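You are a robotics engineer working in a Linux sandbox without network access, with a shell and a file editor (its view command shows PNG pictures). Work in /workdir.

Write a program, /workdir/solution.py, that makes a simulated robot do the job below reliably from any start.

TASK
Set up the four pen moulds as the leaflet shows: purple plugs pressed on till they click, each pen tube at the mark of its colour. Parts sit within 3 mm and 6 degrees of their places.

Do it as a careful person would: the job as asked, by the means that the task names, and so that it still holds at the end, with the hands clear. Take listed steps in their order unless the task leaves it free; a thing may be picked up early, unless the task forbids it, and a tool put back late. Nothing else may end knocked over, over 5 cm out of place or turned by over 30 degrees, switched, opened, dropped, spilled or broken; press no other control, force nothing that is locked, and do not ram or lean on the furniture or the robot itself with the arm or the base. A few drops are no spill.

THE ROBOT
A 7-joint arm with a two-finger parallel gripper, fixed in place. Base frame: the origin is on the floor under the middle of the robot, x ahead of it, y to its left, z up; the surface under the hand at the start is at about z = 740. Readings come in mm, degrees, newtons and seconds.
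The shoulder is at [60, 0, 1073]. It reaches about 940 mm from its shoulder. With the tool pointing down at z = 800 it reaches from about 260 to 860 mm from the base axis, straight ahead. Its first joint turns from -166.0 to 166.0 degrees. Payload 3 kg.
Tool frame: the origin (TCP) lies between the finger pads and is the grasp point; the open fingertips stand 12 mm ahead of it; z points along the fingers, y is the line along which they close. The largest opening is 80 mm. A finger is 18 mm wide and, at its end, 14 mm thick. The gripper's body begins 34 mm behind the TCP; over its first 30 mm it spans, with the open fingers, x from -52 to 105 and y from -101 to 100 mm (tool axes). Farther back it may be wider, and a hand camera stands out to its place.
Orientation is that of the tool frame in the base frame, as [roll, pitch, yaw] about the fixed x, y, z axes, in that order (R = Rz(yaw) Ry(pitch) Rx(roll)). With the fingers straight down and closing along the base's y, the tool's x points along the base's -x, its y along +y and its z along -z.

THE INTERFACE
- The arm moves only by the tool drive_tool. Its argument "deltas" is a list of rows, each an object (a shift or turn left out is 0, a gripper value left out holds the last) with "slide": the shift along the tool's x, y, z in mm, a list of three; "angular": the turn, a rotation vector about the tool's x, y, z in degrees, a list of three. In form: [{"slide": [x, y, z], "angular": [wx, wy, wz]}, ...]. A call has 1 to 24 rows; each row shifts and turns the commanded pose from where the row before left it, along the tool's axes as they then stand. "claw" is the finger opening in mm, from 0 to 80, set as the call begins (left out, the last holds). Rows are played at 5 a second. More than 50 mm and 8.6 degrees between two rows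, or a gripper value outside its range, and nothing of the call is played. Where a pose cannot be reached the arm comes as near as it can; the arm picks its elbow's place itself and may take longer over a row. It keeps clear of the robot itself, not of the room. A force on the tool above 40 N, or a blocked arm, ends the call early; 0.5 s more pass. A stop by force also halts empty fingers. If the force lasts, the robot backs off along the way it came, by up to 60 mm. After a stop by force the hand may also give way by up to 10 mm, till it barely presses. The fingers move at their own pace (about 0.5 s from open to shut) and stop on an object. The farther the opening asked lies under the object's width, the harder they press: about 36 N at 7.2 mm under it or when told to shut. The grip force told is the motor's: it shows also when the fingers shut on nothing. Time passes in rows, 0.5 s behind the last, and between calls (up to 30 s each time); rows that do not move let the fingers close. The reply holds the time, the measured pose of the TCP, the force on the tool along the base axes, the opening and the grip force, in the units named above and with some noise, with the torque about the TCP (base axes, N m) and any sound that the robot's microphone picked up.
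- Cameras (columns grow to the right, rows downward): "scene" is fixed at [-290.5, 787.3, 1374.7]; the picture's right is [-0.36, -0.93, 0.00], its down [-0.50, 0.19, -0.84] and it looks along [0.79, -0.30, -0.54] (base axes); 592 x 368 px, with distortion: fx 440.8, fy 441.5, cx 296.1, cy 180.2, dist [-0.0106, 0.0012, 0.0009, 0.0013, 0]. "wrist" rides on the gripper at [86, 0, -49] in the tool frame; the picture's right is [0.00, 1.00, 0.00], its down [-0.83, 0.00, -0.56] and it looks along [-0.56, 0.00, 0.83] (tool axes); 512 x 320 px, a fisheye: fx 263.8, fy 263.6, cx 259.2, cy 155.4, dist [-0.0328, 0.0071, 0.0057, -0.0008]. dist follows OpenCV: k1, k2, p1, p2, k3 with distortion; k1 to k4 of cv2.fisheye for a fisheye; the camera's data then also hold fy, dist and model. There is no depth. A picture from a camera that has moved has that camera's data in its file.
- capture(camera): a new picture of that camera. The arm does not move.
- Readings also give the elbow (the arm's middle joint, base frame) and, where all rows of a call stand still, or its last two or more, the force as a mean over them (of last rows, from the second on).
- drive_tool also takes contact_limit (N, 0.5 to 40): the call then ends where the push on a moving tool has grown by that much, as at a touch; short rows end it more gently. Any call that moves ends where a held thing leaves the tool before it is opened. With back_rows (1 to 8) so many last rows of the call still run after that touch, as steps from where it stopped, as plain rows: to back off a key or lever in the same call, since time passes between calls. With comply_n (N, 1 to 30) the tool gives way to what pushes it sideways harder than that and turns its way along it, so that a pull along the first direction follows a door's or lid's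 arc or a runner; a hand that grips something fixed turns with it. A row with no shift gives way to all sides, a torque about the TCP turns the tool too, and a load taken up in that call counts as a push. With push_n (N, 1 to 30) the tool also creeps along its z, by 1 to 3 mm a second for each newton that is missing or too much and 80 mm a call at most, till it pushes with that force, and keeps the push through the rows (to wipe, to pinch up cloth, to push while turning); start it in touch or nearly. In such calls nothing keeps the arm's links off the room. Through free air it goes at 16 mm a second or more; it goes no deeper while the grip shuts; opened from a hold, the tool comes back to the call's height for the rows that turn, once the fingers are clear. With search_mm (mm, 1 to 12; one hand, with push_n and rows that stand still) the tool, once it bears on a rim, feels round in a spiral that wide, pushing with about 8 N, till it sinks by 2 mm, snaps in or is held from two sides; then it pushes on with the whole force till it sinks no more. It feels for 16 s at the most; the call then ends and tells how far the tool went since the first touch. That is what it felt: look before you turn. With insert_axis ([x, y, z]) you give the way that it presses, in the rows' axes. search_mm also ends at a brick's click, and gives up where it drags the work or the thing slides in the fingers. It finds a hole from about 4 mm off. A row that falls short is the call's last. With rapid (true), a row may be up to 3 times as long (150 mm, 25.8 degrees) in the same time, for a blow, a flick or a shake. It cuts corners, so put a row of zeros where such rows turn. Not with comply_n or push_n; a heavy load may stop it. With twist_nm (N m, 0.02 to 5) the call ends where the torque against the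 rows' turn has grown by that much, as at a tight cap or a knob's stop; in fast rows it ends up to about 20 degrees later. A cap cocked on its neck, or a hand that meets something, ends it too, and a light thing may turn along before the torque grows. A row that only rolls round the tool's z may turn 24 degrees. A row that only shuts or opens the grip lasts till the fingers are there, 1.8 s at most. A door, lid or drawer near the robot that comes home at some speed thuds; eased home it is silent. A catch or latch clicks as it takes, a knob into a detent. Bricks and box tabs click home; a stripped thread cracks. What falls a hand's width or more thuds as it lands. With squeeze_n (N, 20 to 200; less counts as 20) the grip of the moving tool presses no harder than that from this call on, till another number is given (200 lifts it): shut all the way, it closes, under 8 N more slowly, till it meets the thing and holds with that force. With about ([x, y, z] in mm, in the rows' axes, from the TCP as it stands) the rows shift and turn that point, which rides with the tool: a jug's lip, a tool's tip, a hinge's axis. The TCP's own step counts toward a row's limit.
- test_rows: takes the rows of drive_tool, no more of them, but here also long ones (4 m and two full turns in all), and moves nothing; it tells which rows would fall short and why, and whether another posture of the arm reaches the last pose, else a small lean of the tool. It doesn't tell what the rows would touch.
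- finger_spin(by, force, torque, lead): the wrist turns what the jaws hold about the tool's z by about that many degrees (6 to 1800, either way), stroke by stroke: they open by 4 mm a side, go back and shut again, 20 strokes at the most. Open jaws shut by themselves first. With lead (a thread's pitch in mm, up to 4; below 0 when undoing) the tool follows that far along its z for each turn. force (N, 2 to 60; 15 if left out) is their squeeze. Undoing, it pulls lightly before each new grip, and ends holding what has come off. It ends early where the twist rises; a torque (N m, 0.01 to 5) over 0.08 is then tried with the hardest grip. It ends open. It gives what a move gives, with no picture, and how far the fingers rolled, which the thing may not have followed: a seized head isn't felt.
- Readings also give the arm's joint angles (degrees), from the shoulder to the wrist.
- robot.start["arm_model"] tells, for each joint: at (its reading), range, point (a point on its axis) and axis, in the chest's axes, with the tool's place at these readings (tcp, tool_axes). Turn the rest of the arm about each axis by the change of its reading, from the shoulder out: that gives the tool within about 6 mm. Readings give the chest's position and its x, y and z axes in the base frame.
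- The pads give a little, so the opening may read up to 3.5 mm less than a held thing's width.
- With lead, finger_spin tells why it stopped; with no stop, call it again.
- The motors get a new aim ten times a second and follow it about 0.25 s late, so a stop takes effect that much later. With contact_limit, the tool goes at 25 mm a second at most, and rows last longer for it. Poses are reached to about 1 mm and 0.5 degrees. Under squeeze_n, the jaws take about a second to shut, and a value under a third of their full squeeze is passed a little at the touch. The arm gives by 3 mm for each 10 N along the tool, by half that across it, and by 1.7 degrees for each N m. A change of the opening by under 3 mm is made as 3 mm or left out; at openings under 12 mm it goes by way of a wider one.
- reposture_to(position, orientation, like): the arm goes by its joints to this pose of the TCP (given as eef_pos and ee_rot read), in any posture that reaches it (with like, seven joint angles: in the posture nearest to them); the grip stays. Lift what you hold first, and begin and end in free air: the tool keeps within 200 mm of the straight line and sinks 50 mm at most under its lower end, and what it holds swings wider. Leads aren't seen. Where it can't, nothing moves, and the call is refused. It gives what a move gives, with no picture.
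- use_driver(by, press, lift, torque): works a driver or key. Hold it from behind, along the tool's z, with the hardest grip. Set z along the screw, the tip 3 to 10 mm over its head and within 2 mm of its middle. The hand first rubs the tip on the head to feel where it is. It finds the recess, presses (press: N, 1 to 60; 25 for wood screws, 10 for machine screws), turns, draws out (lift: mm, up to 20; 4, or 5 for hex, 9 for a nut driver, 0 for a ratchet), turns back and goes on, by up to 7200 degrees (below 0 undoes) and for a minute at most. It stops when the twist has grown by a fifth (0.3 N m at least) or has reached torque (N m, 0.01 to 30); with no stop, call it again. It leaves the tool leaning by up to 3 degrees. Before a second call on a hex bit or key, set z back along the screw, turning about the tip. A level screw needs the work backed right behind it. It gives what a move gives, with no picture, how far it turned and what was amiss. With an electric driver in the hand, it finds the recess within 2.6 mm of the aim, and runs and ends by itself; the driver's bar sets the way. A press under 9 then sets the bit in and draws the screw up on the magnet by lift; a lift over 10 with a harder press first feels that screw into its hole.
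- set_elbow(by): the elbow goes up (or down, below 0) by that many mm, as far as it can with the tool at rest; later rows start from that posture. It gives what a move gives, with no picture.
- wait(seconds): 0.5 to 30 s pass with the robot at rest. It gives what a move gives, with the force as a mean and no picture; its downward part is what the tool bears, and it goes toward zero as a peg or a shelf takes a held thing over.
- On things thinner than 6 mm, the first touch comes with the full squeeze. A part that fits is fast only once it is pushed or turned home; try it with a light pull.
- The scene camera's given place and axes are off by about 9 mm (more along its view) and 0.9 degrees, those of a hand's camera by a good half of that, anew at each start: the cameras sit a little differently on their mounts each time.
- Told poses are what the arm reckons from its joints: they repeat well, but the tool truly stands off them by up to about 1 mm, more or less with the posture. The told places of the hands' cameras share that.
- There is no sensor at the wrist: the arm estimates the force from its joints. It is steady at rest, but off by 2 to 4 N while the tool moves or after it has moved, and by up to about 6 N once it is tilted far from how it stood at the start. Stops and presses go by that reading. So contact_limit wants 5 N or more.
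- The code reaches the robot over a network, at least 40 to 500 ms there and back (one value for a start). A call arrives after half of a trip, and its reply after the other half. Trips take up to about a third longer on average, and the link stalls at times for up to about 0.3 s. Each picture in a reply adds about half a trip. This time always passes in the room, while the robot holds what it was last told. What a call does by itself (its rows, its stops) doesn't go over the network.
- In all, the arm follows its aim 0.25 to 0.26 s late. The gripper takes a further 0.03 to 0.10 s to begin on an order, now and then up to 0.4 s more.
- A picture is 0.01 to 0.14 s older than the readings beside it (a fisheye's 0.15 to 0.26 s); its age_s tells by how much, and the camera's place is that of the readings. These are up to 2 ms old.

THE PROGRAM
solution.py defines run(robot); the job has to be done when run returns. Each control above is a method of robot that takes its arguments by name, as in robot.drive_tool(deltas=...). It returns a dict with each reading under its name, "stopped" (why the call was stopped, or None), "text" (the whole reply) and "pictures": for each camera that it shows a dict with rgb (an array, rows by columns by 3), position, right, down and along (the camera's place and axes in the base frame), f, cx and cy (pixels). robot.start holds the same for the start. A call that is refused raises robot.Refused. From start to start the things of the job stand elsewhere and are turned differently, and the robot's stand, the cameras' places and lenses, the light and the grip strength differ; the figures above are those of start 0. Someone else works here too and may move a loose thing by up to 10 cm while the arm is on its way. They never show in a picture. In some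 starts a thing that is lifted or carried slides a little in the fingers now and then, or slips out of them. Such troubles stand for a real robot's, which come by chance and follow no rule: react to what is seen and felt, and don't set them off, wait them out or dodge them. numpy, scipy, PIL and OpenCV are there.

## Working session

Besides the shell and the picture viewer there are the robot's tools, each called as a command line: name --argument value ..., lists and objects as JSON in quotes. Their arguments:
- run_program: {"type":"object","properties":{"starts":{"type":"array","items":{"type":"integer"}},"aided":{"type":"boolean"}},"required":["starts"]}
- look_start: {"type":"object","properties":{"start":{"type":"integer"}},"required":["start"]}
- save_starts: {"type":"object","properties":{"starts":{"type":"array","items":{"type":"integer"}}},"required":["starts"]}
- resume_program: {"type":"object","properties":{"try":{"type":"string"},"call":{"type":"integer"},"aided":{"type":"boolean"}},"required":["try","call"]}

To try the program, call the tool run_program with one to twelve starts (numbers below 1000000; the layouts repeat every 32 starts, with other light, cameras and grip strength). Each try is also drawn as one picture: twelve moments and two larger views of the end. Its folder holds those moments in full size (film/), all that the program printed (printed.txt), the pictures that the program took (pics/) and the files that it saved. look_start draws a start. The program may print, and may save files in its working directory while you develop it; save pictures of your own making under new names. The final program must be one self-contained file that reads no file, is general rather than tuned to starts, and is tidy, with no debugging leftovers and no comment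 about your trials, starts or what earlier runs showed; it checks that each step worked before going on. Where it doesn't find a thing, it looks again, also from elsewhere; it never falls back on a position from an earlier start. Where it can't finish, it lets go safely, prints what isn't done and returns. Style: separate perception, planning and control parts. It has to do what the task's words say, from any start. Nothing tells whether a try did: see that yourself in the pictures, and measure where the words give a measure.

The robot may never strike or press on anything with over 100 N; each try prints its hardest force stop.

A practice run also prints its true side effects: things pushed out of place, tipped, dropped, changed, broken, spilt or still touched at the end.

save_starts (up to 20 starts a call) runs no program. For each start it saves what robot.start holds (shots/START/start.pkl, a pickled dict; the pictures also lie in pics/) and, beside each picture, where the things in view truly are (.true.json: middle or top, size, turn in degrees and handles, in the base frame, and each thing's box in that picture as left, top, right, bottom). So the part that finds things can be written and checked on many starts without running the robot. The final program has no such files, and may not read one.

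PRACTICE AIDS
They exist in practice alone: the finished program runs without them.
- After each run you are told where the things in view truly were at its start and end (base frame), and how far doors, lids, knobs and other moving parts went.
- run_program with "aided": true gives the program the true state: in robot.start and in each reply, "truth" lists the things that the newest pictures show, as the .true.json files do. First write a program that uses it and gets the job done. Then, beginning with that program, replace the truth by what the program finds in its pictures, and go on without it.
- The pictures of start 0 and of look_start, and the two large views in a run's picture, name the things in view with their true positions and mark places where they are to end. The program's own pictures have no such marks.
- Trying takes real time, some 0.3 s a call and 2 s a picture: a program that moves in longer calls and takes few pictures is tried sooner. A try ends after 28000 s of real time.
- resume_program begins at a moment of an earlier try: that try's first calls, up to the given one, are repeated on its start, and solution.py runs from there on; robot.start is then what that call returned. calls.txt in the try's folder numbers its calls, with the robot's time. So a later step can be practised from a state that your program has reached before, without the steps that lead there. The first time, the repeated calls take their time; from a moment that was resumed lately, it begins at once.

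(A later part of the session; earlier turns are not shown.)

```bash
cd /workdir; cat src/h_arm.py src/i_look.py
```

```text
# ======================================================================================================
# Control: the arm
# ======================================================================================================

TOUCH = 6.0         # N: the least push that the arm can tell from its own friction
EMPTY_GAP = 3.5


class Trouble(Exception):
    """A step did not work; the job looks again and decides what to do."""


class Arm:
    """Drives the tool to poses in the base frame and keeps the latest readings."""

    def __init__(self, robot, planner):
        self.robot, self.planner, self.calibration = robot, planner, Calibration()
        self.grip, self.clicks = None, 0
        self._read(robot.start)
        self.aim = self.pose
        self.camera = self.pose.inverse() @ View(robot.start["pictures"]["wrist"], self.calibration).told

    def _read(self, reply):
        self.pose = Pose(np.array(reply["eef_pos"], float),
                         Rotation.from_euler("xyz", reply["ee_rot"], degrees=True).as_matrix())
        self.force = np.array(reply["wrist_force"], float)
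        self.gap = float(reply["finger_gap"])
        self.joints = np.array(reply["joint angles"], float)
        self.elbow = np.array(reply["elbow"], float)
        self.stopped = reply.get("stopped")
        self.clicks += any(line.startswith("heard") and ("snap" in line or "click" in line)
                           for line in reply["text"].splitlines())
        if self.grip and self.gap < EMPTY_GAP:
            self.grip, self.aim = None, self.pose
            raise Trouble("the part has slipped out of the fingers")

    def _call(self, control, **arguments):
        try:
            self._read(control(**arguments))
        except self.robot.Refused as refusal:
            raise Trouble("the arm finds no way there") from refusal

    @property
    def outline(self):
        return self.grip.outline if self.grip else hand_points(0.0, 80.0)

    def _rows(self, poses, pace):
        rows, last = [], self.aim
        for pose in poses:
            count = int(max(np.array(last.apart(pose)) / (pace, 8.0))) + 1
            stops = [last.toward(pose, i / count) for i in range(count + 1)]
            rows += [({"slide": a.to_local(b.p).tolist(), "angular": rotvec_of(a.R.T @ b.R).tolist()}, b)
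                     for a, b in zip(stops, stops[1:])]
            last = pose
        return rows

    def move(self, *poses, pace=45.0, still=0, **options):
        """Drive through the poses, `pace` mm a row at most. False if the robot stopped early."""
        poses = poses or (self.aim,)
        rows = self._rows(poses, pace) + [({"slide": [0, 0, 0]}, poses[-1])] * still
        for i in range(0, len(rows), 24):
            deltas, stops = zip(*rows[i:i + 24])
            self._call(self.robot.drive_tool, deltas=list(deltas), **options)
            if self.stopped:
                self.aim = self._stopping_place((self.aim,) + stops)
                return False
            self.aim = stops[-1]
        return True

    def _stopping_place(self, stops):
        """After a stop the robot aims at the place on its way that the tool has got to."""
        places = []
        for a, b in zip(stops, stops[1:]):
            way = b.p - a.p
            places.append(a.toward(b, np.clip((self.pose.p - a.p) @ way / (way @ way + 1e-9), -10, 1)))
        place = min(places, key=lambda place: sum(place.apart(self.pose)))
        return place if place.near(self.pose, 3.0, 2.0) else self.pose

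    def feel(self, goal, pace=2.0):
        """Creep toward a pose till something is touched. True if it got there."""
        return self.move(goal, pace=pace, contact_limit=TOUCH)

    def lower(self, goal):
        """Go to a pose near things, where nothing should be in the way."""
        if not self.move(goal, pace=10.0, contact_limit=1.5 * TOUCH):
            raise Trouble("the hand was stopped on its way down")

    def settle(self, goal):
        """Like `lower`, but making up for what the arm falls short by."""
        self.lower(goal)
        for _ in range(2):
            if not self.pose.near(goal, 1.0, 0.9):
                self.aim = self.aim.toward(self.pose, 0.7)
                self.move(goal, pace=5.0, still=1)
        if not self.pose.near(goal, 3.0, 2.0):
            raise Trouble("the arm does not reach")

    def push(self, axis, depth, most, idle):
        """Push against `axis` in small steps, giving way sideways, till the tool is `depth` lower, the force
        has grown from `idle` by `most`, or something clicks."""
        end, clicks = self.pose.p @ axis - depth, self.clicks
        for _ in range(int(depth / 2 + most / 4) + 2):
            force = self.force - idle
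            if self.clicks > clicks or force @ axis > most or self.pose.p @ axis < end:
                break
            side = force - (force @ axis) * axis
            give = 0.12 * side * (np.linalg.norm(side) > 4)
            if not self.move(self.aim.shifted(give - 2 * axis), still=2):
                break

    def ease_off(self, axis):
        """Stop pushing, without moving the tool."""
        ahead = (self.pose.p - self.aim.p) @ axis
        if ahead > 1.5:
            self.move(self.aim.shifted(ahead * axis), pace=5.0)

    def rise(self):
        """Go straight up to travelling height."""
        if not self.pose.near(self.aim, 3.0, 2.0):
            self.aim = self.pose
        top = self.planner.raised(self.aim, self.outline, self.joints)
        height = top.p[2] - self.aim.p[2]
        if height > 2:
            self.move(*(self.aim.shifted(min(z, height) * UP) for z in (4, 10, 20, 35, height)), pace=25.0)

    def travel(self, goal, joints, **options):
        """Go up and across to a pose at travelling height, in about that posture."""
        self.rise()
        self.move(*self.planner.route(self.joints, joints, self.outline), goal, pace=25.0 if self.grip else 45.0, **options)
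        if not self.pose.near(goal, 4.0, 3.0):
            self._reposture(goal, joints)
        sag = self.planner.kinematics.forward(joints)[2][0, 3, 2] - self.elbow[2]
        if sag > 30:
            self._call(self.robot.set_elbow, by=float(sag))
        self.aim = self.aim.toward(self.pose, 0.25 if self.pose.near(goal, 1.5, 1.0) else 1.0)

    def _reposture(self, goal, joints):
        self.aim = self.pose
        self.move(self.planner.raised(self.aim, self.outline).shifted(60 * UP))
        self._call(self.robot.reposture_to, position=(goal.p + 60 * UP).tolist(), like=joints.tolist(),
                   orientation=Rotation.from_matrix(goal.R).as_euler("xyz", degrees=True).tolist())
        self.aim = self.pose
        if not self.move(goal):
            raise Trouble("the arm does not reach")

    def close_on(self, grip):
        """Shut the fingers. True if they hold something of the grip's width."""
        self.move(claw=0, still=3)
        self.grip = grip if grip.least_gap < self.gap < grip.width + 2 else None
        return self.grip is not None

    def open_to(self, opening):
        self.grip = None
        self.move(claw=float(opening), still=2)

    def looking_at(self, point, heading, lean, distance):
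        """The pose of the tool from which the hand's camera has a point in the middle of its picture."""
        R = hand_axes(heading, lean)
        return Pose(point - R @ (self.camera.p + distance * self.camera.axis), R)

    def look(self):
        """A picture from the hand's camera, with the arm at rest."""
        self._call(self.robot.wait, seconds=0.5)
        return View(self.robot.capture(camera="wrist")["pictures"]["wrist"], self.calibration, self.pose, self.gap)


# ======================================================================================================
# Control: looking about
# ======================================================================================================

# Poses of the tool over the board: x, y, z, heading and lean.
NEAR_ROW = [(-150, y, 220, 0, -15) for y in (400, 200, 0, -200, -400)]
FAR_ROW = [(60, -370, 225, 0, -12), (20, -280, 210, -80, 0), (60, -160, 225, 0, -12), (60, 60, 225, 0, -12),
           (60, 300, 225, 0, -12), (0, 320, 210, 80, 0)]
SIDE_ROWS = [(-110, y, 210, heading, 0) for heading, ys in ((60, (380, 140, -100, -340)), (-60, (-380, -140, 100, 340)))
             for y in ys]

# Views of a point: heading from the robot's bearing to it, lean and the camera's distance.
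ALL_ROUND = [(110, 0, 220), (90, -25, 220), (50, 10, 230), (0, -25, 210), (0, 15, 250), (-50, 10, 230),
             (-80, -25, 220), (-90, 0, 220)]
THREE_SIDES = [(55, 0, 230), (0, -15, 230), (-55, 0, 230)]
TWO_SIDES = [(35, 10, 200), (-35, 10, 200)]


class Lookout:
    """Carries the hand's camera about and keeps the scene up to date."""

    def __init__(self, arm, planner):
        self.arm, self.planner = arm, planner

    @property
    def scene(self):
        return self.planner.scene

    def tour(self, poses, **options):
        """A picture from each pose, beginning at the nearer end."""
        stops = self.planner.viewpoints(poses, self.arm.outline)
        if stops and np.abs(stops[-1][1] - self.arm.joints).sum() < np.abs(stops[0][1] - self.arm.joints).sum():
            stops.reverse()
        views = []
        for pose, joints in stops:
            try:
                self.arm.travel(pose, joints, **options)
            except Trouble:
                continue
            views.append(self.arm.look())
        if not views:
            raise Trouble("there is nowhere to look from")
        return views

    def sweep(self, board, stops):
        return self.tour([Pose(board.to_world(stop[:3]), hand_axes(board.heading + stop[3], stop[4]))
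                          for stop in stops], claw=80)

    def circle(self, point, angles, **options):
        bearing = np.degrees(np.arctan2(point[1], point[0]))
        return self.tour([self.arm.looking_at(point, bearing + heading, lean, distance)
                          for heading, lean, distance in angles], **options)

    def find_scene(self):
        """Find the board, the base and the parts, and calibrate the hand's camera on the way."""
        height = TABLE_HEIGHT + BOARD_HEIGHT
        board = find_board([View(self.arm.robot.capture(camera="scene")["pictures"]["scene"], Calibration())], height)
        views = self.sweep(board, NEAR_ROW)
        views += self.sweep(find_board(views, height), FAR_ROW)
        board = find_board(views, height)
        base = find_base(board, views)
        if base is None:
            raise Trouble("the base is not to be seen")
        base, fit = calibrate(base, self.circle(base.p, ALL_ROUND), views)
        if fit.support < BASE_SUPPORT:
            self.arm.calibration = Calibration()
            raise Trouble("the base is not seen clearly")
        self.planner.scene = Scene(fit_board(board, views)[0], base, views)
        self._take_stock(views)

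    def survey(self, stops):
        """Look over the whole work place again."""
        views = self.sweep(self.scene.board, stops)
        self.scene.board = fit_board(self.scene.board, views, (3, 3, 0, 0, 0, 0.5), (6, 3, 2))[0]
        self.check_base(views)
        self._take_stock(views)

    def _take_stock(self, views):
        scene = self.scene
        scene.parts = [part for part in scene.parts if part.station is not None] + find_all_loose(scene, views)
        scene.map_clutter(views)

    def check_base(self, views):
        """Follow the base where it has rocked or shifted; search for it where it is gone."""
        scene = self.scene
        base, fit = fit_base(scene.base, views, (2, 2, 1, 1, 1, 1), (5, 3, 2, 2))
        if fit.support < BASE_SUPPORT:
            views = self.circle(scene.base.p, THREE_SIDES)
            base = find_base(scene.board, views)
            if base is not None:
                base, fit = fit_base(base, self.circle(base.p, THREE_SIDES), (6, 6, 3, 3, 3, 3), (12, 8, 5, 3, 2, 2))
        if fit.support < BASE_SUPPORT:
            raise Trouble("the base is not to be seen")
        scene.move_base(base)

    def locate(self, part):
        """Look for a loose part around its last place, from several sides. True if it is found."""
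        scene = self.scene
        views = self.circle(np.r_[part.pose.p[:2], scene.board.p[2]], THREE_SIDES, claw=80)
        pose, score = find_again(scene, views, part, 130.0)
        if score > LEAST_SCORE:
            part.pose, part.score, part.seen_near = pose, score, True
        return score > LEAST_SCORE

    def inspect(self, part):
        """How far above its seat a mounted part stands; None if it is not there."""
        height = height_over_seat(self.scene, [self.arm.look()], part)
        for angles in (TWO_SIDES, THREE_SIDES):
            if height is not None and height < SEATED:
                break
            views = self.circle(part.pose.p, angles)
            self.check_base(views)
            height = height_over_seat(self.scene, views, part)
        return height

    def doubtful(self, parts):
        """Those of the mounted parts that a look round the base does not show on their seats."""
        views = self.circle(self.scene.base.p + 40 * UP, THREE_SIDES, claw=80)
        self.check_base(views)
        heights = [height_over_seat(self.scene, views, part) for part in parts]
        return [part for part, height in zip(parts, heights) if height is None or height > SEATED]
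```

```bash
cd /workdir; cat src/j_hand.py src/k_job.py; cat dbg.py
```

```text
# ======================================================================================================
# Control: taking, mounting and setting down
# ======================================================================================================

# Where to try a part that meets a rim: along the hand's line of sight, where the eye is least sure, and across.
PECKS = [(0, 0), (-2, 0), (2, 0), (0, 2), (0, -2), (-4, 0), (4, 0), (-3, 3), (3, -3), (3, 3), (-3, -3)]
PUSH = {"plug": 30.0, "tube": 11.0, "stopper": 11.0, "sleeve": 11.0}    # N
PAST_RIM = {"tube": 8.5, "stopper": 6.0, "sleeve": 40.0}                # this near its seat, a part stays on
ROCKING = 16.0      # how far a base that overhangs the board may give


class Hand:
    """Carries out the planner's tasks, checking each step by eye and by touch."""

    def __init__(self, arm, planner, lookout):
        self.arm, self.planner, self.lookout = arm, planner, lookout
        self.studied = {}       # a part that was looked at but not touched, with the pictures of it

    @property
    def scene(self):
        return self.planner.scene

    def take(self, task):
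        """Grip the task's part and lift it. False if a close look shows that another plan is needed."""
        arm, part, pick, grip = self.arm, task.part, task.pick, task.grip
        views, self.studied = self.studied.get(part, []), {}
        self._go_above(part, pick, claw=float(pick.opening))
        views.append(arm.look())
        arm.lower(self.planner.just_above(part, pick.pose))
        views.append(arm.look())
        seen, score = find_again(self.scene, views, part, 20.0)
        if score < LEAST_SCORE:
            raise Trouble(f"the {part} is not where it was")
        part.pose, part.score = seen, score
        if part.shape.bore and seen.axis @ (pick.pose @ grip.held).axis < 0:
            seen = seen.nudged(np.array([0, 0, 0, 180, 0, 0]))
        planned = grip.tool_for(pick.pose, seen)
        goal = self.planner.with_room(part, planned, grip, pick.opening) if planned.near(pick.pose, 10, 12) else None
        if goal is None:
            self.studied = {part: views}
            return False
        arm.settle(self.planner.just_above(part, goal))
        arm.feel(goal, pace=3.0)
        if not arm.pose.near(goal, 3.0, 2.0):
            raise Trouble(f"the fingers do not get round the {part}")
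        if not arm.close_on(grip.with_part_at(arm.pose.inverse() @ seen)):
            arm.open_to(pick.opening)
            raise Trouble(f"the fingers have missed the {part}")
        arm.rise()
        return True

    def watch_hold(self):
        """A picture with the held part left out, and how far that has slid; None if it has swung round."""
        arm, view = self.arm, self.arm.look()
        grip = arm.grip
        squash = arm.gap / grip.width if arm.gap < 0.8 * grip.width else 1.0
        slide = slide_in_hand(SHAPES[grip.kind], grip.held, view, squash) if arm.gap > grip.least_gap else None
        held = grip.held.shifted(-(slide or 0) * grip.held.axis)
        view.hide(silhouette(view, Part(grip.kind, view.tool @ held), 2.0))
        return view, slide

    def mount(self, part, station):
        """Put the held part on its seat and let go."""
        arm, pecks = self.arm, PECKS[:5]
        for _ in range(3):
            place = self._go_to_station(part, station, arm.grip)
            goal = self._line_up(part, station, place.pose)
            if goal is None:
                self.lookout.check_base(self.lookout.circle(self.scene.base.p, THREE_SIDES))
            elif self._insert(part.kind, goal, pecks):
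                part.station, part.pose = station, self.scene.seat(part.kind, station)
                arm.open_to(place.opening)
                arm.rise()
                return
            elif pecks is PECKS:
                break
            else:
                pecks = PECKS
        raise Trouble(f"the {part} does not go on")

    def reseat(self, part, height):
        """Take hold of a part on its mould, and put it on again if it stands high. False if none is there."""
        arm = self.arm
        grip = PRESSING_GRIP if part.kind == "plug" else make_grip(part.kind, 0, GRIP_DEPTHS[part.kind][1], 0.0)
        place = self._go_to_station(part, part.station, grip)
        arm.open_to(place.opening)
        arm.lower(place.pose.shifted(height * self.scene.base.axis))
        there = arm.close_on(grip)
        if there and height > SEATED:
            station, part.station = part.station, None
            self._insert(part.kind, place.pose, PECKS)
            part.station = station
        arm.open_to(place.opening)
        arm.rise()
        return there

    def _go_above(self, part, reach, **options):
        self.arm.travel(reach.above, reach.joints, **options)
        if not self.planner.arm_fits(reach.pose, self.arm.joints, part):
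            self.planner.failures.append(reach.pose)
            raise Trouble("the forearm would touch a part")

    def _go_to_station(self, part, station, grip):
        place = self.planner.mounting(grip, station, self.planner.around_station(station, [part]))
        if place is None:
            raise Trouble(f"the {part} cannot be mounted as it is held")
        self._go_above(part, place)
        return place

    def _line_up(self, part, station, goal):
        """Come down till the held part is just over its place. Gives the tool's pose with the part seated,
        or None if the base is not where it was."""
        arm, scene, doubts = self.arm, self.scene, 0
        for step in range(5):
            view, slide = self.watch_hold()
            doubts = doubts + 1 if slide is None else 0
            if doubts > 1 and part.moves < 3:
                raise Trouble(f"the {part} has swung round in the fingers")
            if slide:
                arm.grip = arm.grip.with_part_at(arm.grip.held.shifted(-slide * arm.grip.held.axis))
            if not follow_base(scene, view):
                return None
            seat = scene.seat(part.kind, station)
            last, goal = goal, arm.grip.tool_for(goal, seat.shifted(arm.grip.stops_short * seat.axis))
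            if step and doubts != 1 and goal.near(last, 1.5, 1.5):
                return goal
            hover = ENTRY[part.kind] - arm.grip.stops_short + (35 if doubts == 1 else 10)
            arm.move(goal.shifted(hover * seat.axis), pace=10.0, contact_limit=TOUCH)
        raise Trouble(f"the {part} does not keep still over its place")

    def _insert(self, kind, goal, pecks):
        """Lower the part to its seat, trying round about where it meets a rim. A plug has to click.
        True if the part is on."""
        arm, axis, sideways = self.arm, self.scene.base.axis, goal.R[:, 1]
        short = arm.grip.stops_short
        clear = ENTRY[kind] - short + 3.5
        for tries, (along, across) in enumerate(pecks):
            target = goal.shifted(along * np.cross(sideways, axis) + across * sideways)
            if arm.feel(target.shifted(clear * axis), pace=5.0):
                arm.settle(target.shifted(clear * axis))
            clicks, idle = arm.clicks, arm.force
            arm.feel(target.shifted(-0.5 * axis))
            left = (arm.pose.p - goal.p) @ axis
            if kind == "plug":
                arm.push(axis, left + ROCKING, PUSH[kind], idle)
            elif left > 2.5:
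                arm.push(axis, left - 1.5, PUSH[kind], idle)
            left = (arm.pose.p - goal.p) @ axis
            arm.ease_off(axis)
            if arm.clicks > clicks if kind == "plug" else left < max((4.5 if tries < 2 else PAST_RIM[kind]) - short, 2):
                return True
            clear = max(clear, left + 4) if kind == "plug" else left + 4
            arm.move(target.shifted(clear * axis), pace=5.0)
        return False

    def set_down(self, part, place=None):
        """Leave the held part at the planned place, or at any free one."""
        arm, planner = self.arm, self.planner
        for spot in [] if place else planner.free_spots(part)[:8]:
            place = place or planner.setting_down(part, arm.grip, spot, Obstacles(self.scene, spot, [part]))
        if place is None:
            raise Trouble(f"there is nowhere to leave the {part}")
        self._go_above(part, place)
        arm.move(place.pose.shifted(15 * UP), pace=10.0, contact_limit=TOUCH)
        if not arm.stopped:
            arm.feel(place.pose)
        arm.ease_off(UP)
        part.pose, part.moves = arm.pose @ arm.grip.held, part.moves + 1
        arm.open_to(place.opening)
        arm.rise()

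    def nudge(self, task):
        """Put the nearly shut fingers down beside a part and push it along."""
        arm, start = self.arm, task.start
        self._go_above(task.part, start, claw=float(start.opening))
        arm.settle(self.planner.just_above(task.part, start.pose))
        arm.feel(start.pose, pace=3.0)
        if not arm.pose.near(start.pose, 3.0, 2.0):
            raise Trouble(f"the fingers do not get down beside the {task.part}")
        way = unit(task.shift)
        arm.move(start.pose.shifted(task.shift + 4 * way), pace=4.0, contact_limit=1.5 * TOUCH)
        task.part.pose = task.part.pose.shifted(arm.pose.p - start.pose.p - 4 * way)
        arm.move(arm.aim.shifted(-3 * way), pace=3.0)
        arm.rise()

    def let_go(self):
        """Lower what is held till it touches whatever is below, and leave it there."""
        arm = self.arm
        lowest = arm.pose.to_world(arm.outline)[:, 2].min()
        arm.feel(arm.pose.shifted((self.scene.table - lowest) * UP), pace=5.0)
        arm.ease_off(UP)
        arm.open_to(arm.grip.width + 10)


# ======================================================================================================
# The job
# ======================================================================================================

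MOST_STEPS = 120
MOST_SETBACKS = 8       # in a row, with nothing mounted in between


class Job:
    def __init__(self, robot):
        self.planner = Planner(Kinematics(robot.start))
        self.arm = Arm(robot, self.planner)
        self.lookout = Lookout(self.arm, self.planner)
        self.hand = Hand(self.arm, self.planner, self.lookout)
        self.part, self.reviewed, self.surveys = None, 0, 0

    @property
    def scene(self):
        return self.planner.scene

    def work(self):
        setbacks = 0
        for _ in range(MOST_STEPS):
            try:
                if self.scene is None:
                    self.lookout.find_scene()
                elif self.part:
                    self.recover()
                elif self.reviewed < self.scene.layers():
                    self.review()
                elif self.reviewed == len(ORDER):
                    return
                elif self.step(ORDER[self.reviewed]):
                    setbacks = 0
            except Trouble as trouble:
                print(f"Setback: {trouble}.")
                self.planner.failures.append(self.arm.pose)
                setbacks += 1
                if setbacks > MOST_SETBACKS:
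                    return

    def step(self, kind):
        """Mount one part of a sort, or prepare for that. True if a part was mounted."""
        parts = [part for part in self.scene.loose() if part.kind == kind]
        task = self.planner.next_task(parts, self.arm.pose if self.hand.studied else None)
        unsure = [part for part in parts if not part.seen_near]
        if unsure and (task is None or task.station is None):
            if not all([self.lookout.locate(part) for part in unsure]):
                self.survey()
                raise Trouble(f"a {kind} is not where it was")
            return False
        if task is None:
            self.survey()
            raise Trouble(f"no {kind} could be taken")
        self.part = task.part
        if isinstance(task, Nudge):
            self.hand.nudge(task)
        elif not self.hand.take(task):
            self.part = None
        elif task.station is None:
            self.hand.set_down(task.part, task.place)
        else:
            self.hand.mount(task.part, task.station)
            self.confirm(task.part)
        return task.part.station is not None

    def confirm(self, part):
        """See or else feel that a mounted part is on its seat, and put it right if it stands high."""
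        self.part = part
        height = self.lookout.inspect(part)
        if (height is None or height > SEATED and part.kind != "plug") and not self.hand.reseat(part, height or 0.0):
            part.station = None
            raise Trouble(f"the {part} has not stayed at its place")
        self.part = None

    def review(self):
        """Check a whole step of the leaflet before the next one is begun."""
        for part in self.lookout.doubtful([part for part in self.scene.parts if part.kind == ORDER[self.reviewed]
                                           and part.station is not None]):
            self.confirm(part)
        self.reviewed += 1

    def recover(self):
        """Put down what is held, and find out where the base and the part last handled have got to."""
        self.arm.rise()
        if self.arm.grip:
            self.hand.set_down(self.part)
        part, self.part = self.part, None
        if part.station is None and not self.lookout.locate(part):
            self.survey()

    def survey(self):
        self.lookout.survey(NEAR_ROW + FAR_ROW + SIDE_ROWS * (self.surveys % 2))
        self.surveys += 1

    def finish(self):
        """Let go, take the hand clear and tell what is left undone."""
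        for action in (lambda: self.hand.set_down(self.part), self.hand.let_go):
            with contextlib.suppress(Trouble):
                if self.arm.grip:
                    action()
        with contextlib.suppress(Trouble):
            self.arm.rise()
        left = [f"{COLOURS[station]} mould: {kind}" for kind in ORDER for station in range(4)
                if self.scene is None or kind not in self.scene.stack(station)]
        print("Not done: " + "; ".join(left) if left else "All four moulds are set up.")


def run(robot):
    job = Job(robot)
    job.work()
    job.finish()
import pickle, time, traceback
_L=open('log.txt','w'); _V=[]; _S={}
np.set_printoptions(precision=1,suppress=True,linewidth=200)
def note(*a):
    print('%5.0f'%_S.get('t',0),'c%d'%_S.get('calls',0),*a,file=_L,flush=True)
def _wrap(owner,name,after=None,before=None):
    f=getattr(owner,name) if owner else globals()[name]
    def g(*a,**k):
        if before: before(*a,**k)
        r=f(*a,**k)
        if after: after(r,*a,**k)
        return r
    if owner: setattr(owner,name,g)
    else: globals()[name]=g
class _Rob:
    def __init__(s,r): s.r=r; s.start=r.start; s.Refused=r.Refused
    def __getattr__(s,n):
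        def f(**k):
            _S['calls']=_S.get('calls',0)+1
            x=getattr(s.r,n)(**k); _S['t']=x.get('time_s',_S.get('t',0))
            if n=='capture': _S['pic']=x['pictures']; _S['truth']=x.get('truth')
            if n=='reposture_to': note('REPOSTURE')
            if n=='set_elbow': note('   elbow',round(k['by']),np.array(x['joint angles']).round())
            if x.get('stopped') and 'as much as was asked' not in x['stopped']: note('   stopped:',x['stopped'][:250],x.get('wrist_force'),x.get('finger_gap'))
            for l in x['text'].splitlines():
                if l.startswith('heard'): note('   ',l,x.get('wrist_force'))
            return x
        return f
NAME={'plug':'foot plug','tube':'pen tube','stopper':'top stopper','sleeve':'clear sleeve'}
def _true(kind,p):
    T=[t for t in _S.get('truth') or [] if t['name']==NAME[kind]]
    if not T: return ''
    t=min(T,key=lambda t:np.linalg.norm(t['centre']-p)); return 'err %s tilt %s'%(p-t['centre'],t['tilt'])
def _inhand(S,h,v):
    kind=[k for k in SHAPES if SHAPES[k] is S][0]; w=v.tool@h
    T=[t for t in _S.get('truth') or [] if t['name']==NAME[kind]]
    if not T: return ''
    t=min(T,key=lambda t:np.linalg.norm(t['centre']-w.p)); e=v.tool.to_local(np.array(t['centre'],float))-h.p; a=angle_between(w.axis,UP)
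    da=min(abs(t['tilt']-a),abs(180-t['tilt']-a))
    if np.linalg.norm(e)>45: return kind
    return '%s true %s tilt %d/%d %s'%(kind,e,t['tilt'],a,'OFF' if np.linalg.norm(e)>3 or da>4 else '')
def _snap(sc): return sc and dict(board=(sc.board.p,sc.board.R),base=(sc.base.p,sc.base.R),parts=[(p.kind,p.colour,p.station,p.pose.p,p.pose.R) for p in sc.parts],blocks=np.packbits(sc.blocks),fixtures=np.packbits(sc.fixtures))
def _look(v,arm):
    pic=dict(_S['pic']['wrist']); v.n=len(_V); g=arm.grip
    _V.append(dict(name=traceback.extract_stack()[-3].name,pic=pic,p=arm.pose.p,R=arm.pose.R,gap=arm.gap,q=arm.joints,truth=_S['truth'],grip=g and (g.kind,g.held.p,g.held.R,g.width),scene=_snap(arm.planner.scene),call=_S['calls']))
_wrap(Arm,'look',_look)
def _trav(r,arm,goal,j,**k):
    d=np.abs(arm.joints-j).max()
    if d>35: note('   posture',j.round(),arm.joints.round())
_wrap(Arm,'travel',_trav)
_wrap(Arm,'settle',lambda r,arm,g,*a:note('   settle',arm.pose.p-g.p,'aim',arm.aim.p-g.p))
_wrap(Arm,'feel',lambda r,arm,g,**k:note('   feel',arm.pose.p-g.p,'F',arm.force,'ang %.1f'%arm.pose.apart(g)[1]))
_wrap(Arm,'push',lambda r,arm,ax,d,m,idle:note('   push went %.1f'%((_S['p0']-arm.pose.p)@ax),'side',(arm.pose.p-_S['p0'])[:2],'F',arm.force-idle),lambda arm,*a:_S.update(p0=arm.pose.p))
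_wrap(Arm,'close_on',lambda r,arm,g:note('   gap',arm.gap))
_lean=lambda r:angle_between(r.pose.axis,-UP)
_wrap(Planner,'next_task',lambda T,P,parts,near:note('TASK',T and ('NUDGE %s by %s cost %.1f'%(T.part,T.shift,T.cost)) if isinstance(T,Nudge) or T is None else '%s tilt %d at %s r%d -> %s slant %d lean %d/%d cost %.1f+%.1f+%.1f open %d'%(T.part,T.part.tilt,P.scene.board.to_local(T.part.pose.p)[:2].round(),np.hypot(*T.part.pose.p[:2]),T.station,T.grip.slant,_lean(T.pick),_lean(T.place),T.grip.cost,T.pick.cost,T.place.cost,T.pick.opening)))
_wrap(None,'find_again',lambda r,sc,V,part,*a:note('   again v%d'%V[-1].n,part,'%.2f'%r[1],r[0].p-part.pose.p,'tilt %.0f'%angle_between(r[0].axis,UP),_true(part.kind,r[0].p)))
_wrap(None,'slide_in_hand',lambda r,S,h,v,q:note('   held v%d'%v.n,r and 'SLID %.1f'%r if r is not None else 'SWUNG','gap',v.gap,_inhand(S,h,v)))
_wrap(None,'fit_base',lambda r,B,V,*a,**k:note('   base v%d'%V[-1].n,r[1].x[:6],'%.2f'%r[1].support,r[1].count))
_wrap(None,'height_over_seat',lambda r,sc,V,p:note('   height v%d'%V[-1].n,p.kind,p.station,r if r is None else round(r,1),len(V)))
_wrap(None,'find_all_loose',lambda r,sc,V:note('STOCK v%d'%V[-1].n,' '.join('%s%.2f'%(p.kind[:2],p.score) for p in r)))
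_wrap(Hand,'reseat',before=lambda h,p,x:note('RESEAT',p,x))
_ti=Trouble.__init__
def _tinit(s,m): note('TROUBLE',m); _ti(s,m)
Trouble.__init__=_tinit
_run=run
def run(robot):
    t=time.time(); _J=[]
    _wrap(Job,'work',before=lambda j:_J.append(j))
    try: _run(_Rob(robot))
    except Exception: note(traceback.format_exc()); print(traceback.format_exc()[-600:])
    finally:
        c=_J[0].arm.calibration
        pickle.dump(dict(views=_V,start=robot.start,cal=(c.mount,c.white)),open('data.pkl','wb'))
        print('real %.0fs cpu %.0fs sim %.0fs calls %d pics %d'%(time.time()-t,time.process_time(),_S.get('t',0),_S['calls'],len(_V)))
```

```bash
cd /workdir; ls runs | tail -20; cat lg.sh ed.py dev.py; cat t41.py t38.py t42.py t36.py; cat resume.py
```

```text
018_start3
018_start4
018_start5
018_start6
018_start7
019_start7
020_start1
020_start10
020_start12
020_start13
020_start14
020_start15
020_start16
020_start17
020_start18
020_start2
020_start20
020_start9
021_start13
022_start10
#!/bin/bash
# lg.sh run from to : log lines by sim time
awk -v a=${2:-0} -v b=${3:-99999} '$1>=a && $1<=b' runs/$1/log.txt | grep -v "posture\|settle" | cut -c1-${4:-170}
def sub(f,a,b,n=1):
    f='/workdir/src/'+f if not f.startswith('/') else f
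    s=open(f).read(); assert s.count(a)>=1,(f,a); assert n==0 or s.count(a)==n,(f,a,s.count(a)); open(f,'w').write(s.replace(a,b))
def block(f,a,b,new):
    f='/workdir/src/'+f; s=open(f).read(); i=s.index(a); j=s.index(b,i) if b else len(s); open(f,'w').write(s[:i]+new+s[j:])
import pickle,glob,json,sys,time,os
_src=''.join(open(f).read() for f in sorted(glob.glob('/workdir/src/*.py')))
open('/tmp/_all.py','w').write(_src)
exec(compile(_src,'/tmp/_all.py','exec'))
np.set_printoptions(precision=2,suppress=True,linewidth=170)
def show(view,pts,col=(0,255,0),im=None,s=2,g=1.0):
    if im is None: im=cv2.resize(np.clip(view.rgb[:,:,::-1]*g,0,255).astype('uint8'),None,fx=s,fy=s,interpolation=cv2.INTER_CUBIC)
    for u in view.project(pts):
        if abs(u).max()<2000: cv2.circle(im,tuple(int(v) for v in np.round(((u+.5)*s-.5)*16)),10,col,-1,cv2.LINE_AA,4)
    return im
def grid(ims,cols,out='/workdir/v/a.png'):
    h=max(i.shape[0] for i in ims);w=max(i.shape[1] for i in ims)
    M=np.zeros(((len(ims)+cols-1)//cols*h,cols*w,3),np.uint8)
    for k,i in enumerate(ims): M[k//cols*h:k//cols*h+i.shape[0],k%cols*w:k%cols*w+i.shape[1]]=i
    cv2.imwrite(out,M)
def crop(im,view,p,half,s=2,size=300):
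    u=(view.project(np.array(p))+.5)*s; r=int(half*view.scale_at(np.array(p))*s)
    return cv2.resize(cv2.getRectSubPix(im,(2*r,2*r),(float(u[0]),float(u[1]))),(size,size),interpolation=cv2.INTER_CUBIC)
def load(path,cal=None):
    d=pickle.load(open(path+'/data.pkl','rb')); cal=cal or Calibration()
    V=[]
    for o in d['views']:
        v=View(o['pic'],cal,Pose(o['p'],o['R']),o['gap']); v.q=o['q']; v.name=o['name']; v.truth=o.get('truth'); V.append(v)
    return d,V,cal
RUNS={int(r.split('start')[1]):r for r in sorted(glob.glob('/workdir/runs/00[78]_start*'))}
def lcal(n):
    m,w,B,M=pickle.load(open('/workdir/cal.pkl','rb'))[n]
    d,V,cal=load(RUNS[n],Calibration(m.copy(),w)); return d,V,Pose(*B),Pose(*M)
def lrun(path):
    if isinstance(path,int): path=sorted(glob.glob('/workdir/runs/*_start%d'%path))[-1]
    d=pickle.load(open(path+'/data.pkl','rb')); cal=Calibration(*d['cal'])
    def view(i):
        o=d['views'][i]; v=View(o['pic'],cal,Pose(o['p'],o['R']),o['gap']); v.o=o; v.n=i
        v.grip=o['grip'] and Grip(o['grip'][0],Pose(*o['grip'][1:3]),o['grip'][3]); return v
    def scene(i):
        s=d['views'][i]['scene']; sc=Scene.__new__(Scene); sc.board=Pose(*s['board']); sc.base=Pose(*s['base'])
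        sc.parts=[Part(k,Pose(p,R),c,st,1) for k,c,st,p,R in s['parts']]; sc.grid=Grid(sc.board,-BOARD_HALF,BOARD_HALF+1,2.0)
        un=lambda b:np.unpackbits(b)[:np.prod(sc.grid.shape)].reshape(sc.grid.shape).astype(bool)
        sc.blocks,sc.fixtures=un(s['blocks']),un(s['fixtures']); sc.room=Grid(sc.board,(-460,-800),(520,800),5.0); sc.clutter=np.full(sc.room.shape,-100.0); return sc
    return d,view,scene
NAME={'plug':'foot plug','tube':'pen tube','stopper':'top stopper','sleeve':'clear sleeve'}
def redo(r):
    "re-run the first survey of a run offline"
    d=pickle.load(open(r+'/data.pkl','rb')); V=d['views']; cal=Calibration()
    n=min(j for j,o in enumerate(V) if o['name']!='tour') if V[0]['name']=='tour' else len(V)
    views=[View(o['pic'],cal,Pose(o['p'],o['R']),o['gap']) for o in V[:n]]
    s=V[n]['scene']; k=next(j for j in range(n) if np.linalg.norm(V[j]['p'][:2]-s['base'][0][:2])<200 and j>=9 and abs(np.linalg.norm(np.cross(views[j].told.axis,s['base'][0]-views[j].told.p)))<45 and j>=n-8)
    sw,cl=views[:k],views[k:]; board=find_board(sw,752.); base,fit=calibrate(find_base(board,sw),cl,sw)
    sc=Scene(fit_board(board,sw)[0],base,sw)
    T={}
    for o in V[:n]:
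        for t in o['truth'] or []: T[t['name'],tuple(np.round(np.array(t['centre'])/8))]=t
    return d,sc,sw,cl,list(T.values())
# replay logged planning situations with the present planner
from dev import *
def full(r,i):
    d,view,scene=lrun('runs/'+r); cal=Calibration(*d['cal'])
    n=min(j for j,o in enumerate(d['views']) if o['name']!='tour'); s0=d['views'][n]['scene']; s=d['views'][i]['scene']
    views=[View(o['pic'],cal,Pose(o['p'],o['R']),o['gap']) for o in d['views'][:n-8]]
    sc=Scene(Pose(*s['board']),Pose(*s['base']),views); sc.parts=[Part(k,Pose(p,R),c,st,1) for k,c,st,p,R in s0['parts']]; sc.map_clutter(views)
    sc.parts=[Part(k,Pose(p,R),c,st,1) for k,c,st,p,R in s['parts']]
    P=Planner(Kinematics(d['start'])); P.scene=sc; return d,view,sc,P
def tell(T):
    if T is None: return None
    if isinstance(T,Nudge): return 'NUDGE %s %s cost %.1f'%(T.part,T.shift,T.cost)
    return '%s tilt %d at %s -> %s slant %d lean %d/%d cost %.1f+%.1f+%.1f'%(T.part,T.part.tilt,T.part.pose.p[:2],T.station,T.grip.slant,angle_between(T.pick.pose.axis,-UP),angle_between(T.place.pose.axis,-UP),T.grip.cost,T.pick.cost,T.place.cost)
if __name__=='__main__':
    for a in sys.argv[1:]:
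        r,i=a.split(':'); d,view,sc,P=full(r,int(i)); kind=ORDER[sc.layers()]; t=time.time()
        print(a,tell(P.next_task([p for p in sc.loose() if p.kind==kind])),'%.0fs'%(time.time()-t))
# offline: random drops near the base; does the planner get them mounted (with predicted outcomes)?
import os; os.environ['OMP_NUM_THREADS']='1'; os.environ['OPENBLAS_NUM_THREADS']='1'
from dev import *
cv2.setNumThreads(1)
runs=['018_start3','018_start4','018_start5','018_start6','018_start7','018_start11','016_start0','016_start19','016_start30']
cache={}
def base_scene(r):
    if r not in cache:
        d=pickle.load(open('runs/%s/data.pkl'%r,'rb')); cal=Calibration(*d['cal'])
        n=min(j for j,o in enumerate(d['views']) if o['name']!='tour'); s=d['views'][n]['scene']
        views=[View(o['pic'],cal,Pose(o['p'],o['R']),o['gap']) for o in d['views'][:n-8]]
        sc=Scene(Pose(*s['board']),Pose(*s['base']),views); sc.parts=[Part(k,Pose(p,R),c,st,1) for k,c,st,p,R in s['parts']]; sc.map_clutter(views)
        for v in views: v.cache={}
        cache[r]=(d['start'],sc,s['parts'])
    return cache[r]
def make(seed):
    rng=np.random.default_rng(seed); r=runs[seed%len(runs)]; start,sc,parts=base_scene(r)
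    P=Planner(Kinematics(start)); P.scene=sc
    kind=ORDER[rng.integers(4)]; st=int(rng.integers(4)); L=ORDER.index(kind)
    sc.parts=[Part(k,Pose(p,R),c,None,1) for k,c,_,p,R in parts if ORDER.index(k)>L]
    sc.parts+=[Part(k,sc.seat(k,s),s if k=='tube' else None,s) for k in ORDER[:L+1] for s in range(4) if (k,s)!=(kind,st)]
    while True:
        tilt=rng.choice({'plug':[0,120,120],'tube':[90],'stopper':[0,91,91,180],'sleeve':[90]}[kind])
        R=turn(rng.uniform(0,360)*UP)@turn([0,tilt,0]); p=sc.base.to_world([rng.uniform(-200,200),rng.uniform(-150,150),0]); S=SHAPES[kind]
        p=sc.settled(S,p,R); part=Part(kind,Pose(p,R),st if kind=='tube' else None,None,1)
        pts=part.pose.to_world(S.surface(3.)); g=sc.ground(pts)
        if (pts[:,2]<g-0.7).any() or any(o.shape.holds(o.pose.to_local(pts),0.5).any() for o in sc.parts): continue
        if abs(sc.ground(p)-pts[:,2].min())>2 or not(WORK_AREA[0][0]<sc.board.to_local(p)[0]<160): continue
        if sc.fixtures[sc.grid.index(pts)].any() and p[2]<sc.board.p[2]+12+S.radius-3: continue
        break
    sc.parts.append(part); return r,sc,P,part,st,tilt
for seed in (eval(sys.argv[1]) if __name__=='__main__' else ()):
    r,sc,P,part,st,tilt=make(seed); p,R,kind=part.pose.p,part.pose.R,part.kind; b=sc.base.to_local(p); hist=[]; t=time.time()
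    for i in range(7):
        T=P.next_task([part])
        if T is None: hist.append('NONE'); break
        if isinstance(T,Nudge):
            hist.append('nudge%d'%np.linalg.norm(T.shift)); q=T.part; e=q.pose.shifted(T.shift); e.p=sc.settled(q.shape,e.p,e.R); q.pose=e
        elif T.station is None:
            q=T.part; hist.append('move' if q is part else 'unblock'); e=T.place.pose@T.grip.held; q.moves+=1
            tl=angle_between(e.axis,UP); rest=(0 if tl<50 else 120) if q.kind=='plug' else min(RESTING_TILTS[q.kind],key=lambda x:abs(x-tl))
            R2=turn(np.degrees(np.arctan2(e.axis[1],e.axis[0]))*UP)@turn([0,rest,0]); q.pose=Pose(sc.settled(q.shape,e.p,R2),R2)
        else: hist.append('mount%.1f'%T.cost); break
    else: hist.append('LOOP')
    print(seed,r[4:],kind,st,'tilt',tilt,'base xy',b[:2].round(),'z%.0f'%b[2],'hd %d'%np.degrees(np.arctan2(*(sc.base.R.T@R[:,2])[1::-1])),'r%d'%np.hypot(*p[:2]),' '.join(hist),'%.0fs'%(time.time()-t),flush=True)
from t38 import *
from t41 import tell
for seed in eval(sys.argv[1]):
    r,sc,P,part,st,tilt=make(seed); pk=P.picks(part)
    print(seed,part,tilt,'base',sc.base.to_local(part.pose.p).round(),'board',sc.board.to_local(part.pose.p).round(),'picks',[(round(g.slant),round(angle_between(k.pose.axis,-UP)),round(float(k.cost),1)) for g,k in pk[:8]])
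    if pk:
        for spot in P.free_spots(part)[:2]:
            ob=Obstacles(sc,spot,[part]); print('   ',[P.setting_down(part,g,spot,ob) is not None for g,k in pk[:10]])
from dev import *
d,view,scene=lrun('runs/'+sys.argv[1])
ims=[]
for i in map(int,sys.argv[2:]):
    v=view(i); sc=scene(min(i+1,len(d['views'])-1))
    im=show(v,np.zeros((0,3)),s=1.5)
    for p in sc.loose():
        if v.camera.to_local(p.pose.p)[2]>0: im=show(v,p.shape.contour(p.pose,v.camera.p)[0][::4],im=im,s=1.5)
    cv2.putText(im,str(i),(8,24),0,.8,(0,255,255),2); ims.append(im)
grid(ims,2)
#!/usr/bin/env python3
"usage: resume.py run view_index  -> builds a solution.py that restores the job's state as it was at that view; prints the call"
import sys,pickle,subprocess
run,i=sys.argv[1],int(sys.argv[2])
d=pickle.load(open('runs/%s/data.pkl'%run,'rb'))
open('/tmp/_res.py','w').write('''
_d=pickle.load(open('/workdir/runs/%s/data.pkl','rb')); _s=_d['views'][%d]['scene']
_ji=Job.__init__
def _jinit(job,robot):
    now=robot.start; robot.start=_d['start']; _ji(job,robot)
    job.arm._read(robot.wait(seconds=0.5)); job.arm.aim=job.arm.pose
    job.arm.calibration=cal=Calibration(*_d['cal'])
    n=min(j for j,o in enumerate(_d['views']) if o['name']!='tour')
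    views=[View(o['pic'],cal,Pose(o['p'],o['R']),o['gap']) for o in _d['views'][:n-8]]
    sc=Scene(Pose(*_s['board']),Pose(*_s['base']),views)
    s0=_d['views'][n]['scene']
    sc.parts=[Part(k,Pose(p,R),c,st,1) for k,c,st,p,R in s0['parts']]; sc.map_clutter(views)
    sc.parts=[Part(k,Pose(p,R),c,st,1) for k,c,st,p,R in _s['parts']]
    job.planner.scene=sc; job.reviewed=sc.layers()
Job.__init__=_jinit
'''%(run,i))
open('/tmp/_both.py','w').write(open('dbg.py').read()+open('/tmp/_res.py').read()+(open(sys.argv[3]).read() if len(sys.argv)>3 else ''))
subprocess.run(['python3','build.py','/tmp/_both.py'])
print('call',d['views'][i]['call'])
```

```bash
cd /workdir; grep -n "TASK\|TROUBLE\|STOCK\|stopped" runs/020_start2/log.txt | head -70; ls runs/020_start2 runs/020_start2/film
```

```text
3:   82 c58 STOCK v10 pl0.92 pl0.92 pl0.90 pl0.80 tu0.99 tu0.72 tu0.98 tu1.00 st1.13 st0.74 st0.72 st0.61 sl0.94 sl0.91 sl0.68 sl0.57
4:   82 c58 TASK plug tilt 0 at [-56. 195.] r522 -> 0 slant 0 lean 0/0 cost 0.0+0.0+0.2 open 32
19:  142 c86 TASK plug tilt 0 at [-75. 274.] r533 -> 1 slant 0 lean 0/0 cost 0.0+0.0+0.1 open 32
34:  194 c116 TASK plug tilt 0 at [ 42. 120.] r602 -> 2 slant 0 lean 0/0 cost 0.0+0.0+0.1 open 32
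49:  238 c146 TASK plug tilt 0 at [ 32. 253.] r624 -> 3 slant 0 lean 0/0 cost 0.0+0.2+0.1 open 32
69:  299 c185 TASK blue tube tilt 0 at [-34. 322.] r592 -> 3 slant 0 lean 0/0 cost 0.0+0.0+-0.0 open 25
82:  340 c210 TASK red tube tilt 0 at [  4. 350.] r639 -> 0 slant 0 lean 0/0 cost 0.0+0.0+0.0 open 25
96:  386 c240 TASK green tube tilt 0 at [ 76. 320.] r690 -> 2 slant 0 lean 0/0 cost 0.0+0.0+-0.0 open 25
109:  426 c263 TASK yellow tube tilt 89 at [-27. 451.] r668 -> 1 slant 82 lean 7/82 cost 0.0+0.0+1.3 open 25
127:  482 c296 TASK stopper tilt 0 at [  60. -361.] r735 -> 0 slant 0 lean 0/0 cost 0.1+0.0+0.0 open 25
140:  523 c319 TASK stopper tilt 0 at [ 149. -218.] r750 -> 1 slant 0 lean 0/0 cost 0.1+0.6+-0.0 open 25
145:  545 c330 TROUBLE the fingers have missed the stopper
147:  560 c340 TASK stopper tilt 90 at [ 121. -331.] r772 -> 1 slant -75 lean 15/75 cost 0.2+0.1+1.1 open 25
165:  614 c371 TASK stopper tilt 90 at [-126. -164.] r476 -> 2 slant -67 lean 23/67 cost 0.3+0.6+0.9 open 25
167:  625 c377 TASK stopper tilt 90 at [-123. -164.] r478 -> 2 slant 75 lean 15/74 cost 0.2+0.5+1.1 open 25
181:  669 c402 TASK None
184:  713 c435 STOCK v99 st0.57 sl0.89 sl0.86 sl0.73 sl0.58
185:  713 c435 TROUBLE no stopper could be taken
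186:  713 c435 TASK None
188:  734 c444 TASK None
191:  813 c501 STOCK v121 st0.63 sl1.05 sl1.01 sl0.81 sl0.59
192:  813 c501 TROUBLE no stopper could be taken
193:  813 c501 TASK None
195:  838 c510 TASK None
197:  888 c543 STOCK v135 st0.65 sl0.94 sl0.83 sl0.73 sl0.60
198:  888 c543 TROUBLE no stopper could be taken
199:  888 c543 TASK None
201:  910 c552 TASK None
203:  987 c610 STOCK v157 st0.56 sl1.02 sl1.00 sl0.81 sl0.61
204:  987 c610 TROUBLE no stopper could be taken
205:  987 c610 TASK None
207: 1012 c619 TASK None
210: 1060 c652 STOCK v171 st0.64 sl0.90 sl0.82 sl0.76 sl0.60
211: 1060 c652 TROUBLE no stopper could be taken
212: 1060 c652 TASK None
214: 1081 c661 TASK None
217: 1159 c719 STOCK v193 st0.48 sl1.03 sl1.00 sl0.83 sl0.58
218: 1159 c719 TROUBLE no stopper could be taken
219: 1159 c719 TASK None
221: 1183 c728 TASK None
225: 1232 c761 STOCK v207 st0.64 sl0.93 sl0.83 sl0.74 sl0.61
226: 1232 c761 TROUBLE no stopper could be taken
227: 1232 c761 TASK None
229: 1254 c770 TASK None
234: 1333 c828 STOCK v229 st0.66 sl1.04 sl1.00 sl0.80 sl0.60
235: 1333 c828 TROUBLE no stopper could be taken
236: 1333 c828 TASK None
238: 1360 c837 TASK None
243: 1409 c870 STOCK v243 st0.65 sl0.90 sl0.82 sl0.74 sl0.59
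244: 1409 c870 TROUBLE no stopper could be taken
runs/020_start2:
calls.txt
data.pkl
film
film.png
log.txt
pics
printed.txt
solution.py

runs/020_start2/film:
00_0s.png
01_42s.png
02_81s.png
03_154s.png
04_215s.png
05_336s.png
06_464s.png
07_673s.png
08_789s.png
09_976s.png
10_1147s.png
11_1409s.png
```

```bash
cd /workdir; ./lg.sh 020_start2 515 715; python3 t36.py 020_start2 100 101 102 5 6 7
```

```text
  515 c313    feel [-0.2 -0.  -0. ] F [ 0.1  0.  -0.7] ang 0.3
  519 c315    feel [-0.3  0.2  1. ] F [-0.6  0.7  0.8] ang 0.3
  523 c319    height v69 stopper 0 -0.1 1
  523 c319 TASK stopper tilt 0 at [ 149. -218.] r750 -> 1 slant 0 lean 0/0 cost 0.1+0.6+-0.0 open 25
  537 c325    again v71 stopper 0.37 [1.6 0.8 0.1] tilt 0 err [-71.8  22.2   5.2] tilt 91
  542 c328    feel [ 1.2 -0.1 -0.4] F [-0.5 -1.3  0.5] ang 0.2
  543 c329    gap 0.0
  545 c330 TROUBLE the fingers have missed the stopper
  560 c340    again v74 stopper 0.77 [ 69.6 -22.   -4.9] tilt 91 err [-2.1  0.2  0.3] tilt 91
  560 c340 TASK stopper tilt 90 at [ 121. -331.] r772 -> 1 slant -75 lean 15/75 cost 0.2+0.1+1.1 open 25
  572 c346    again v76 stopper 1.05 [ 0.3  0.5 -0.2] tilt 91 err [-1.7  0.4  1.3] tilt 91
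  578 c349    feel [0.4 0.1 0.2] F [-1.3 -0.5 -0.8] ang 0.3
  579 c350    gap 13.0
  587 c354    held v77 0.0 gap 13.0 stopper true [-1.8  0.3  0.3] tilt 0/0 
  587 c354    base v77 [0. 0. 0. 0. 0. 0.] 0.00 0
  593 c357    held v78 0.0 gap 13.0 stopper true [-1.1  0.4  0.1] tilt 0/0 
  593 c357    base v78 [-0.1  0.1  0.   0.   0.   0. ] 0.57 8
  594 c358    feel [ 0.3  0.2 -0.6] F [-2.1  1.2 -0.6] ang 0.3
  597 c360    feel [ 0.1 -0.  -0. ] F [-1.3  1.2  0. ] ang 0.3
  602 c364    height v79 stopper 1 None 1
  614 c369    elbow 40 [-36. -17.  40. 154.   8.  32.  34.]
  614 c371    base v81 [-0.1  0.1 -0.1 -0.2  0.1  0. ] 0.80 300
  614 c371    height v81 stopper 1 -0.4 2
  614 c371 TASK stopper tilt 90 at [-126. -164.] r476 -> 2 slant -67 lean 23/67 cost 0.3+0.6+0.9 open 25
  625 c377    again v83 stopper 1.10 [ 2.6  0.7 -0.1] tilt 91 err [0.5 0.7 0.4] tilt 91
  625 c377 TASK stopper tilt 90 at [-123. -164.] r478 -> 2 slant 75 lean 15/74 cost 0.2+0.5+1.1 open 25
  640 c384    again v85 stopper 1.12 [ 0.1 -0.1 -0.4] tilt 91 err [ 0.6  0.6 -0. ] tilt 91
  644 c386    feel [ 0.1  0.2 -0.1] F [ 0.7  0.3 -0.1] ang 0.3
  646 c387    gap 13.0
  657 c392    held v86 0.0 gap 13.0 stopper true [ 0.5 -0.4  0.9] tilt 1/0 
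  657 c392    base v86 [-0.4 -0.2  0.   0.   0.   0. ] 0.97 44
  660 c395    held v87 0.0 gap 13.0 stopper true [ 0.9 -0.1  0.4] tilt 1/0 
  660 c395    base v87 [ 0.  0.  0.  0.  0. -0.] 0.91 51
  661 c396    feel [ 0.   0.3 -0.3] F [-0.9 -0.9 -2.7] ang 0.3
  664 c398    feel [ 0.1 -0.1 -0.9] F [-0.4 -0.5 -2.4] ang 0.3
  669 c402    height v88 stopper 2 -0.0 1
  669 c402 TASK None
  713 c435    base v99 [ 0.1  0.1  0.3  0.4 -0.   0.1] 0.84 1089
  713 c435 STOCK v99 st0.57 sl0.89 sl0.86 sl0.73 sl0.58
  713 c435 TROUBLE no stopper could be taken
  713 c435 TASK NoneTraceback (most recent call last):
  File "/workdir/t36.py", line 5, in <module>
    v=view(i); sc=scene(min(i+1,len(d['views'])-1))
                  ~~~~~^^^^^^^^^^^^^^^^^^^^^^^^^^^^
  File "/workdir/dev.py", line 36, in scene
    s=d['views'][i]['scene']; sc=Scene.__new__(Scene); sc.board=Pose(*s['board']); sc.base=Pose(*s['base'])
                                                                      ~^^^^^^^^^
TypeError: 'NoneType' object is not subscriptable
```

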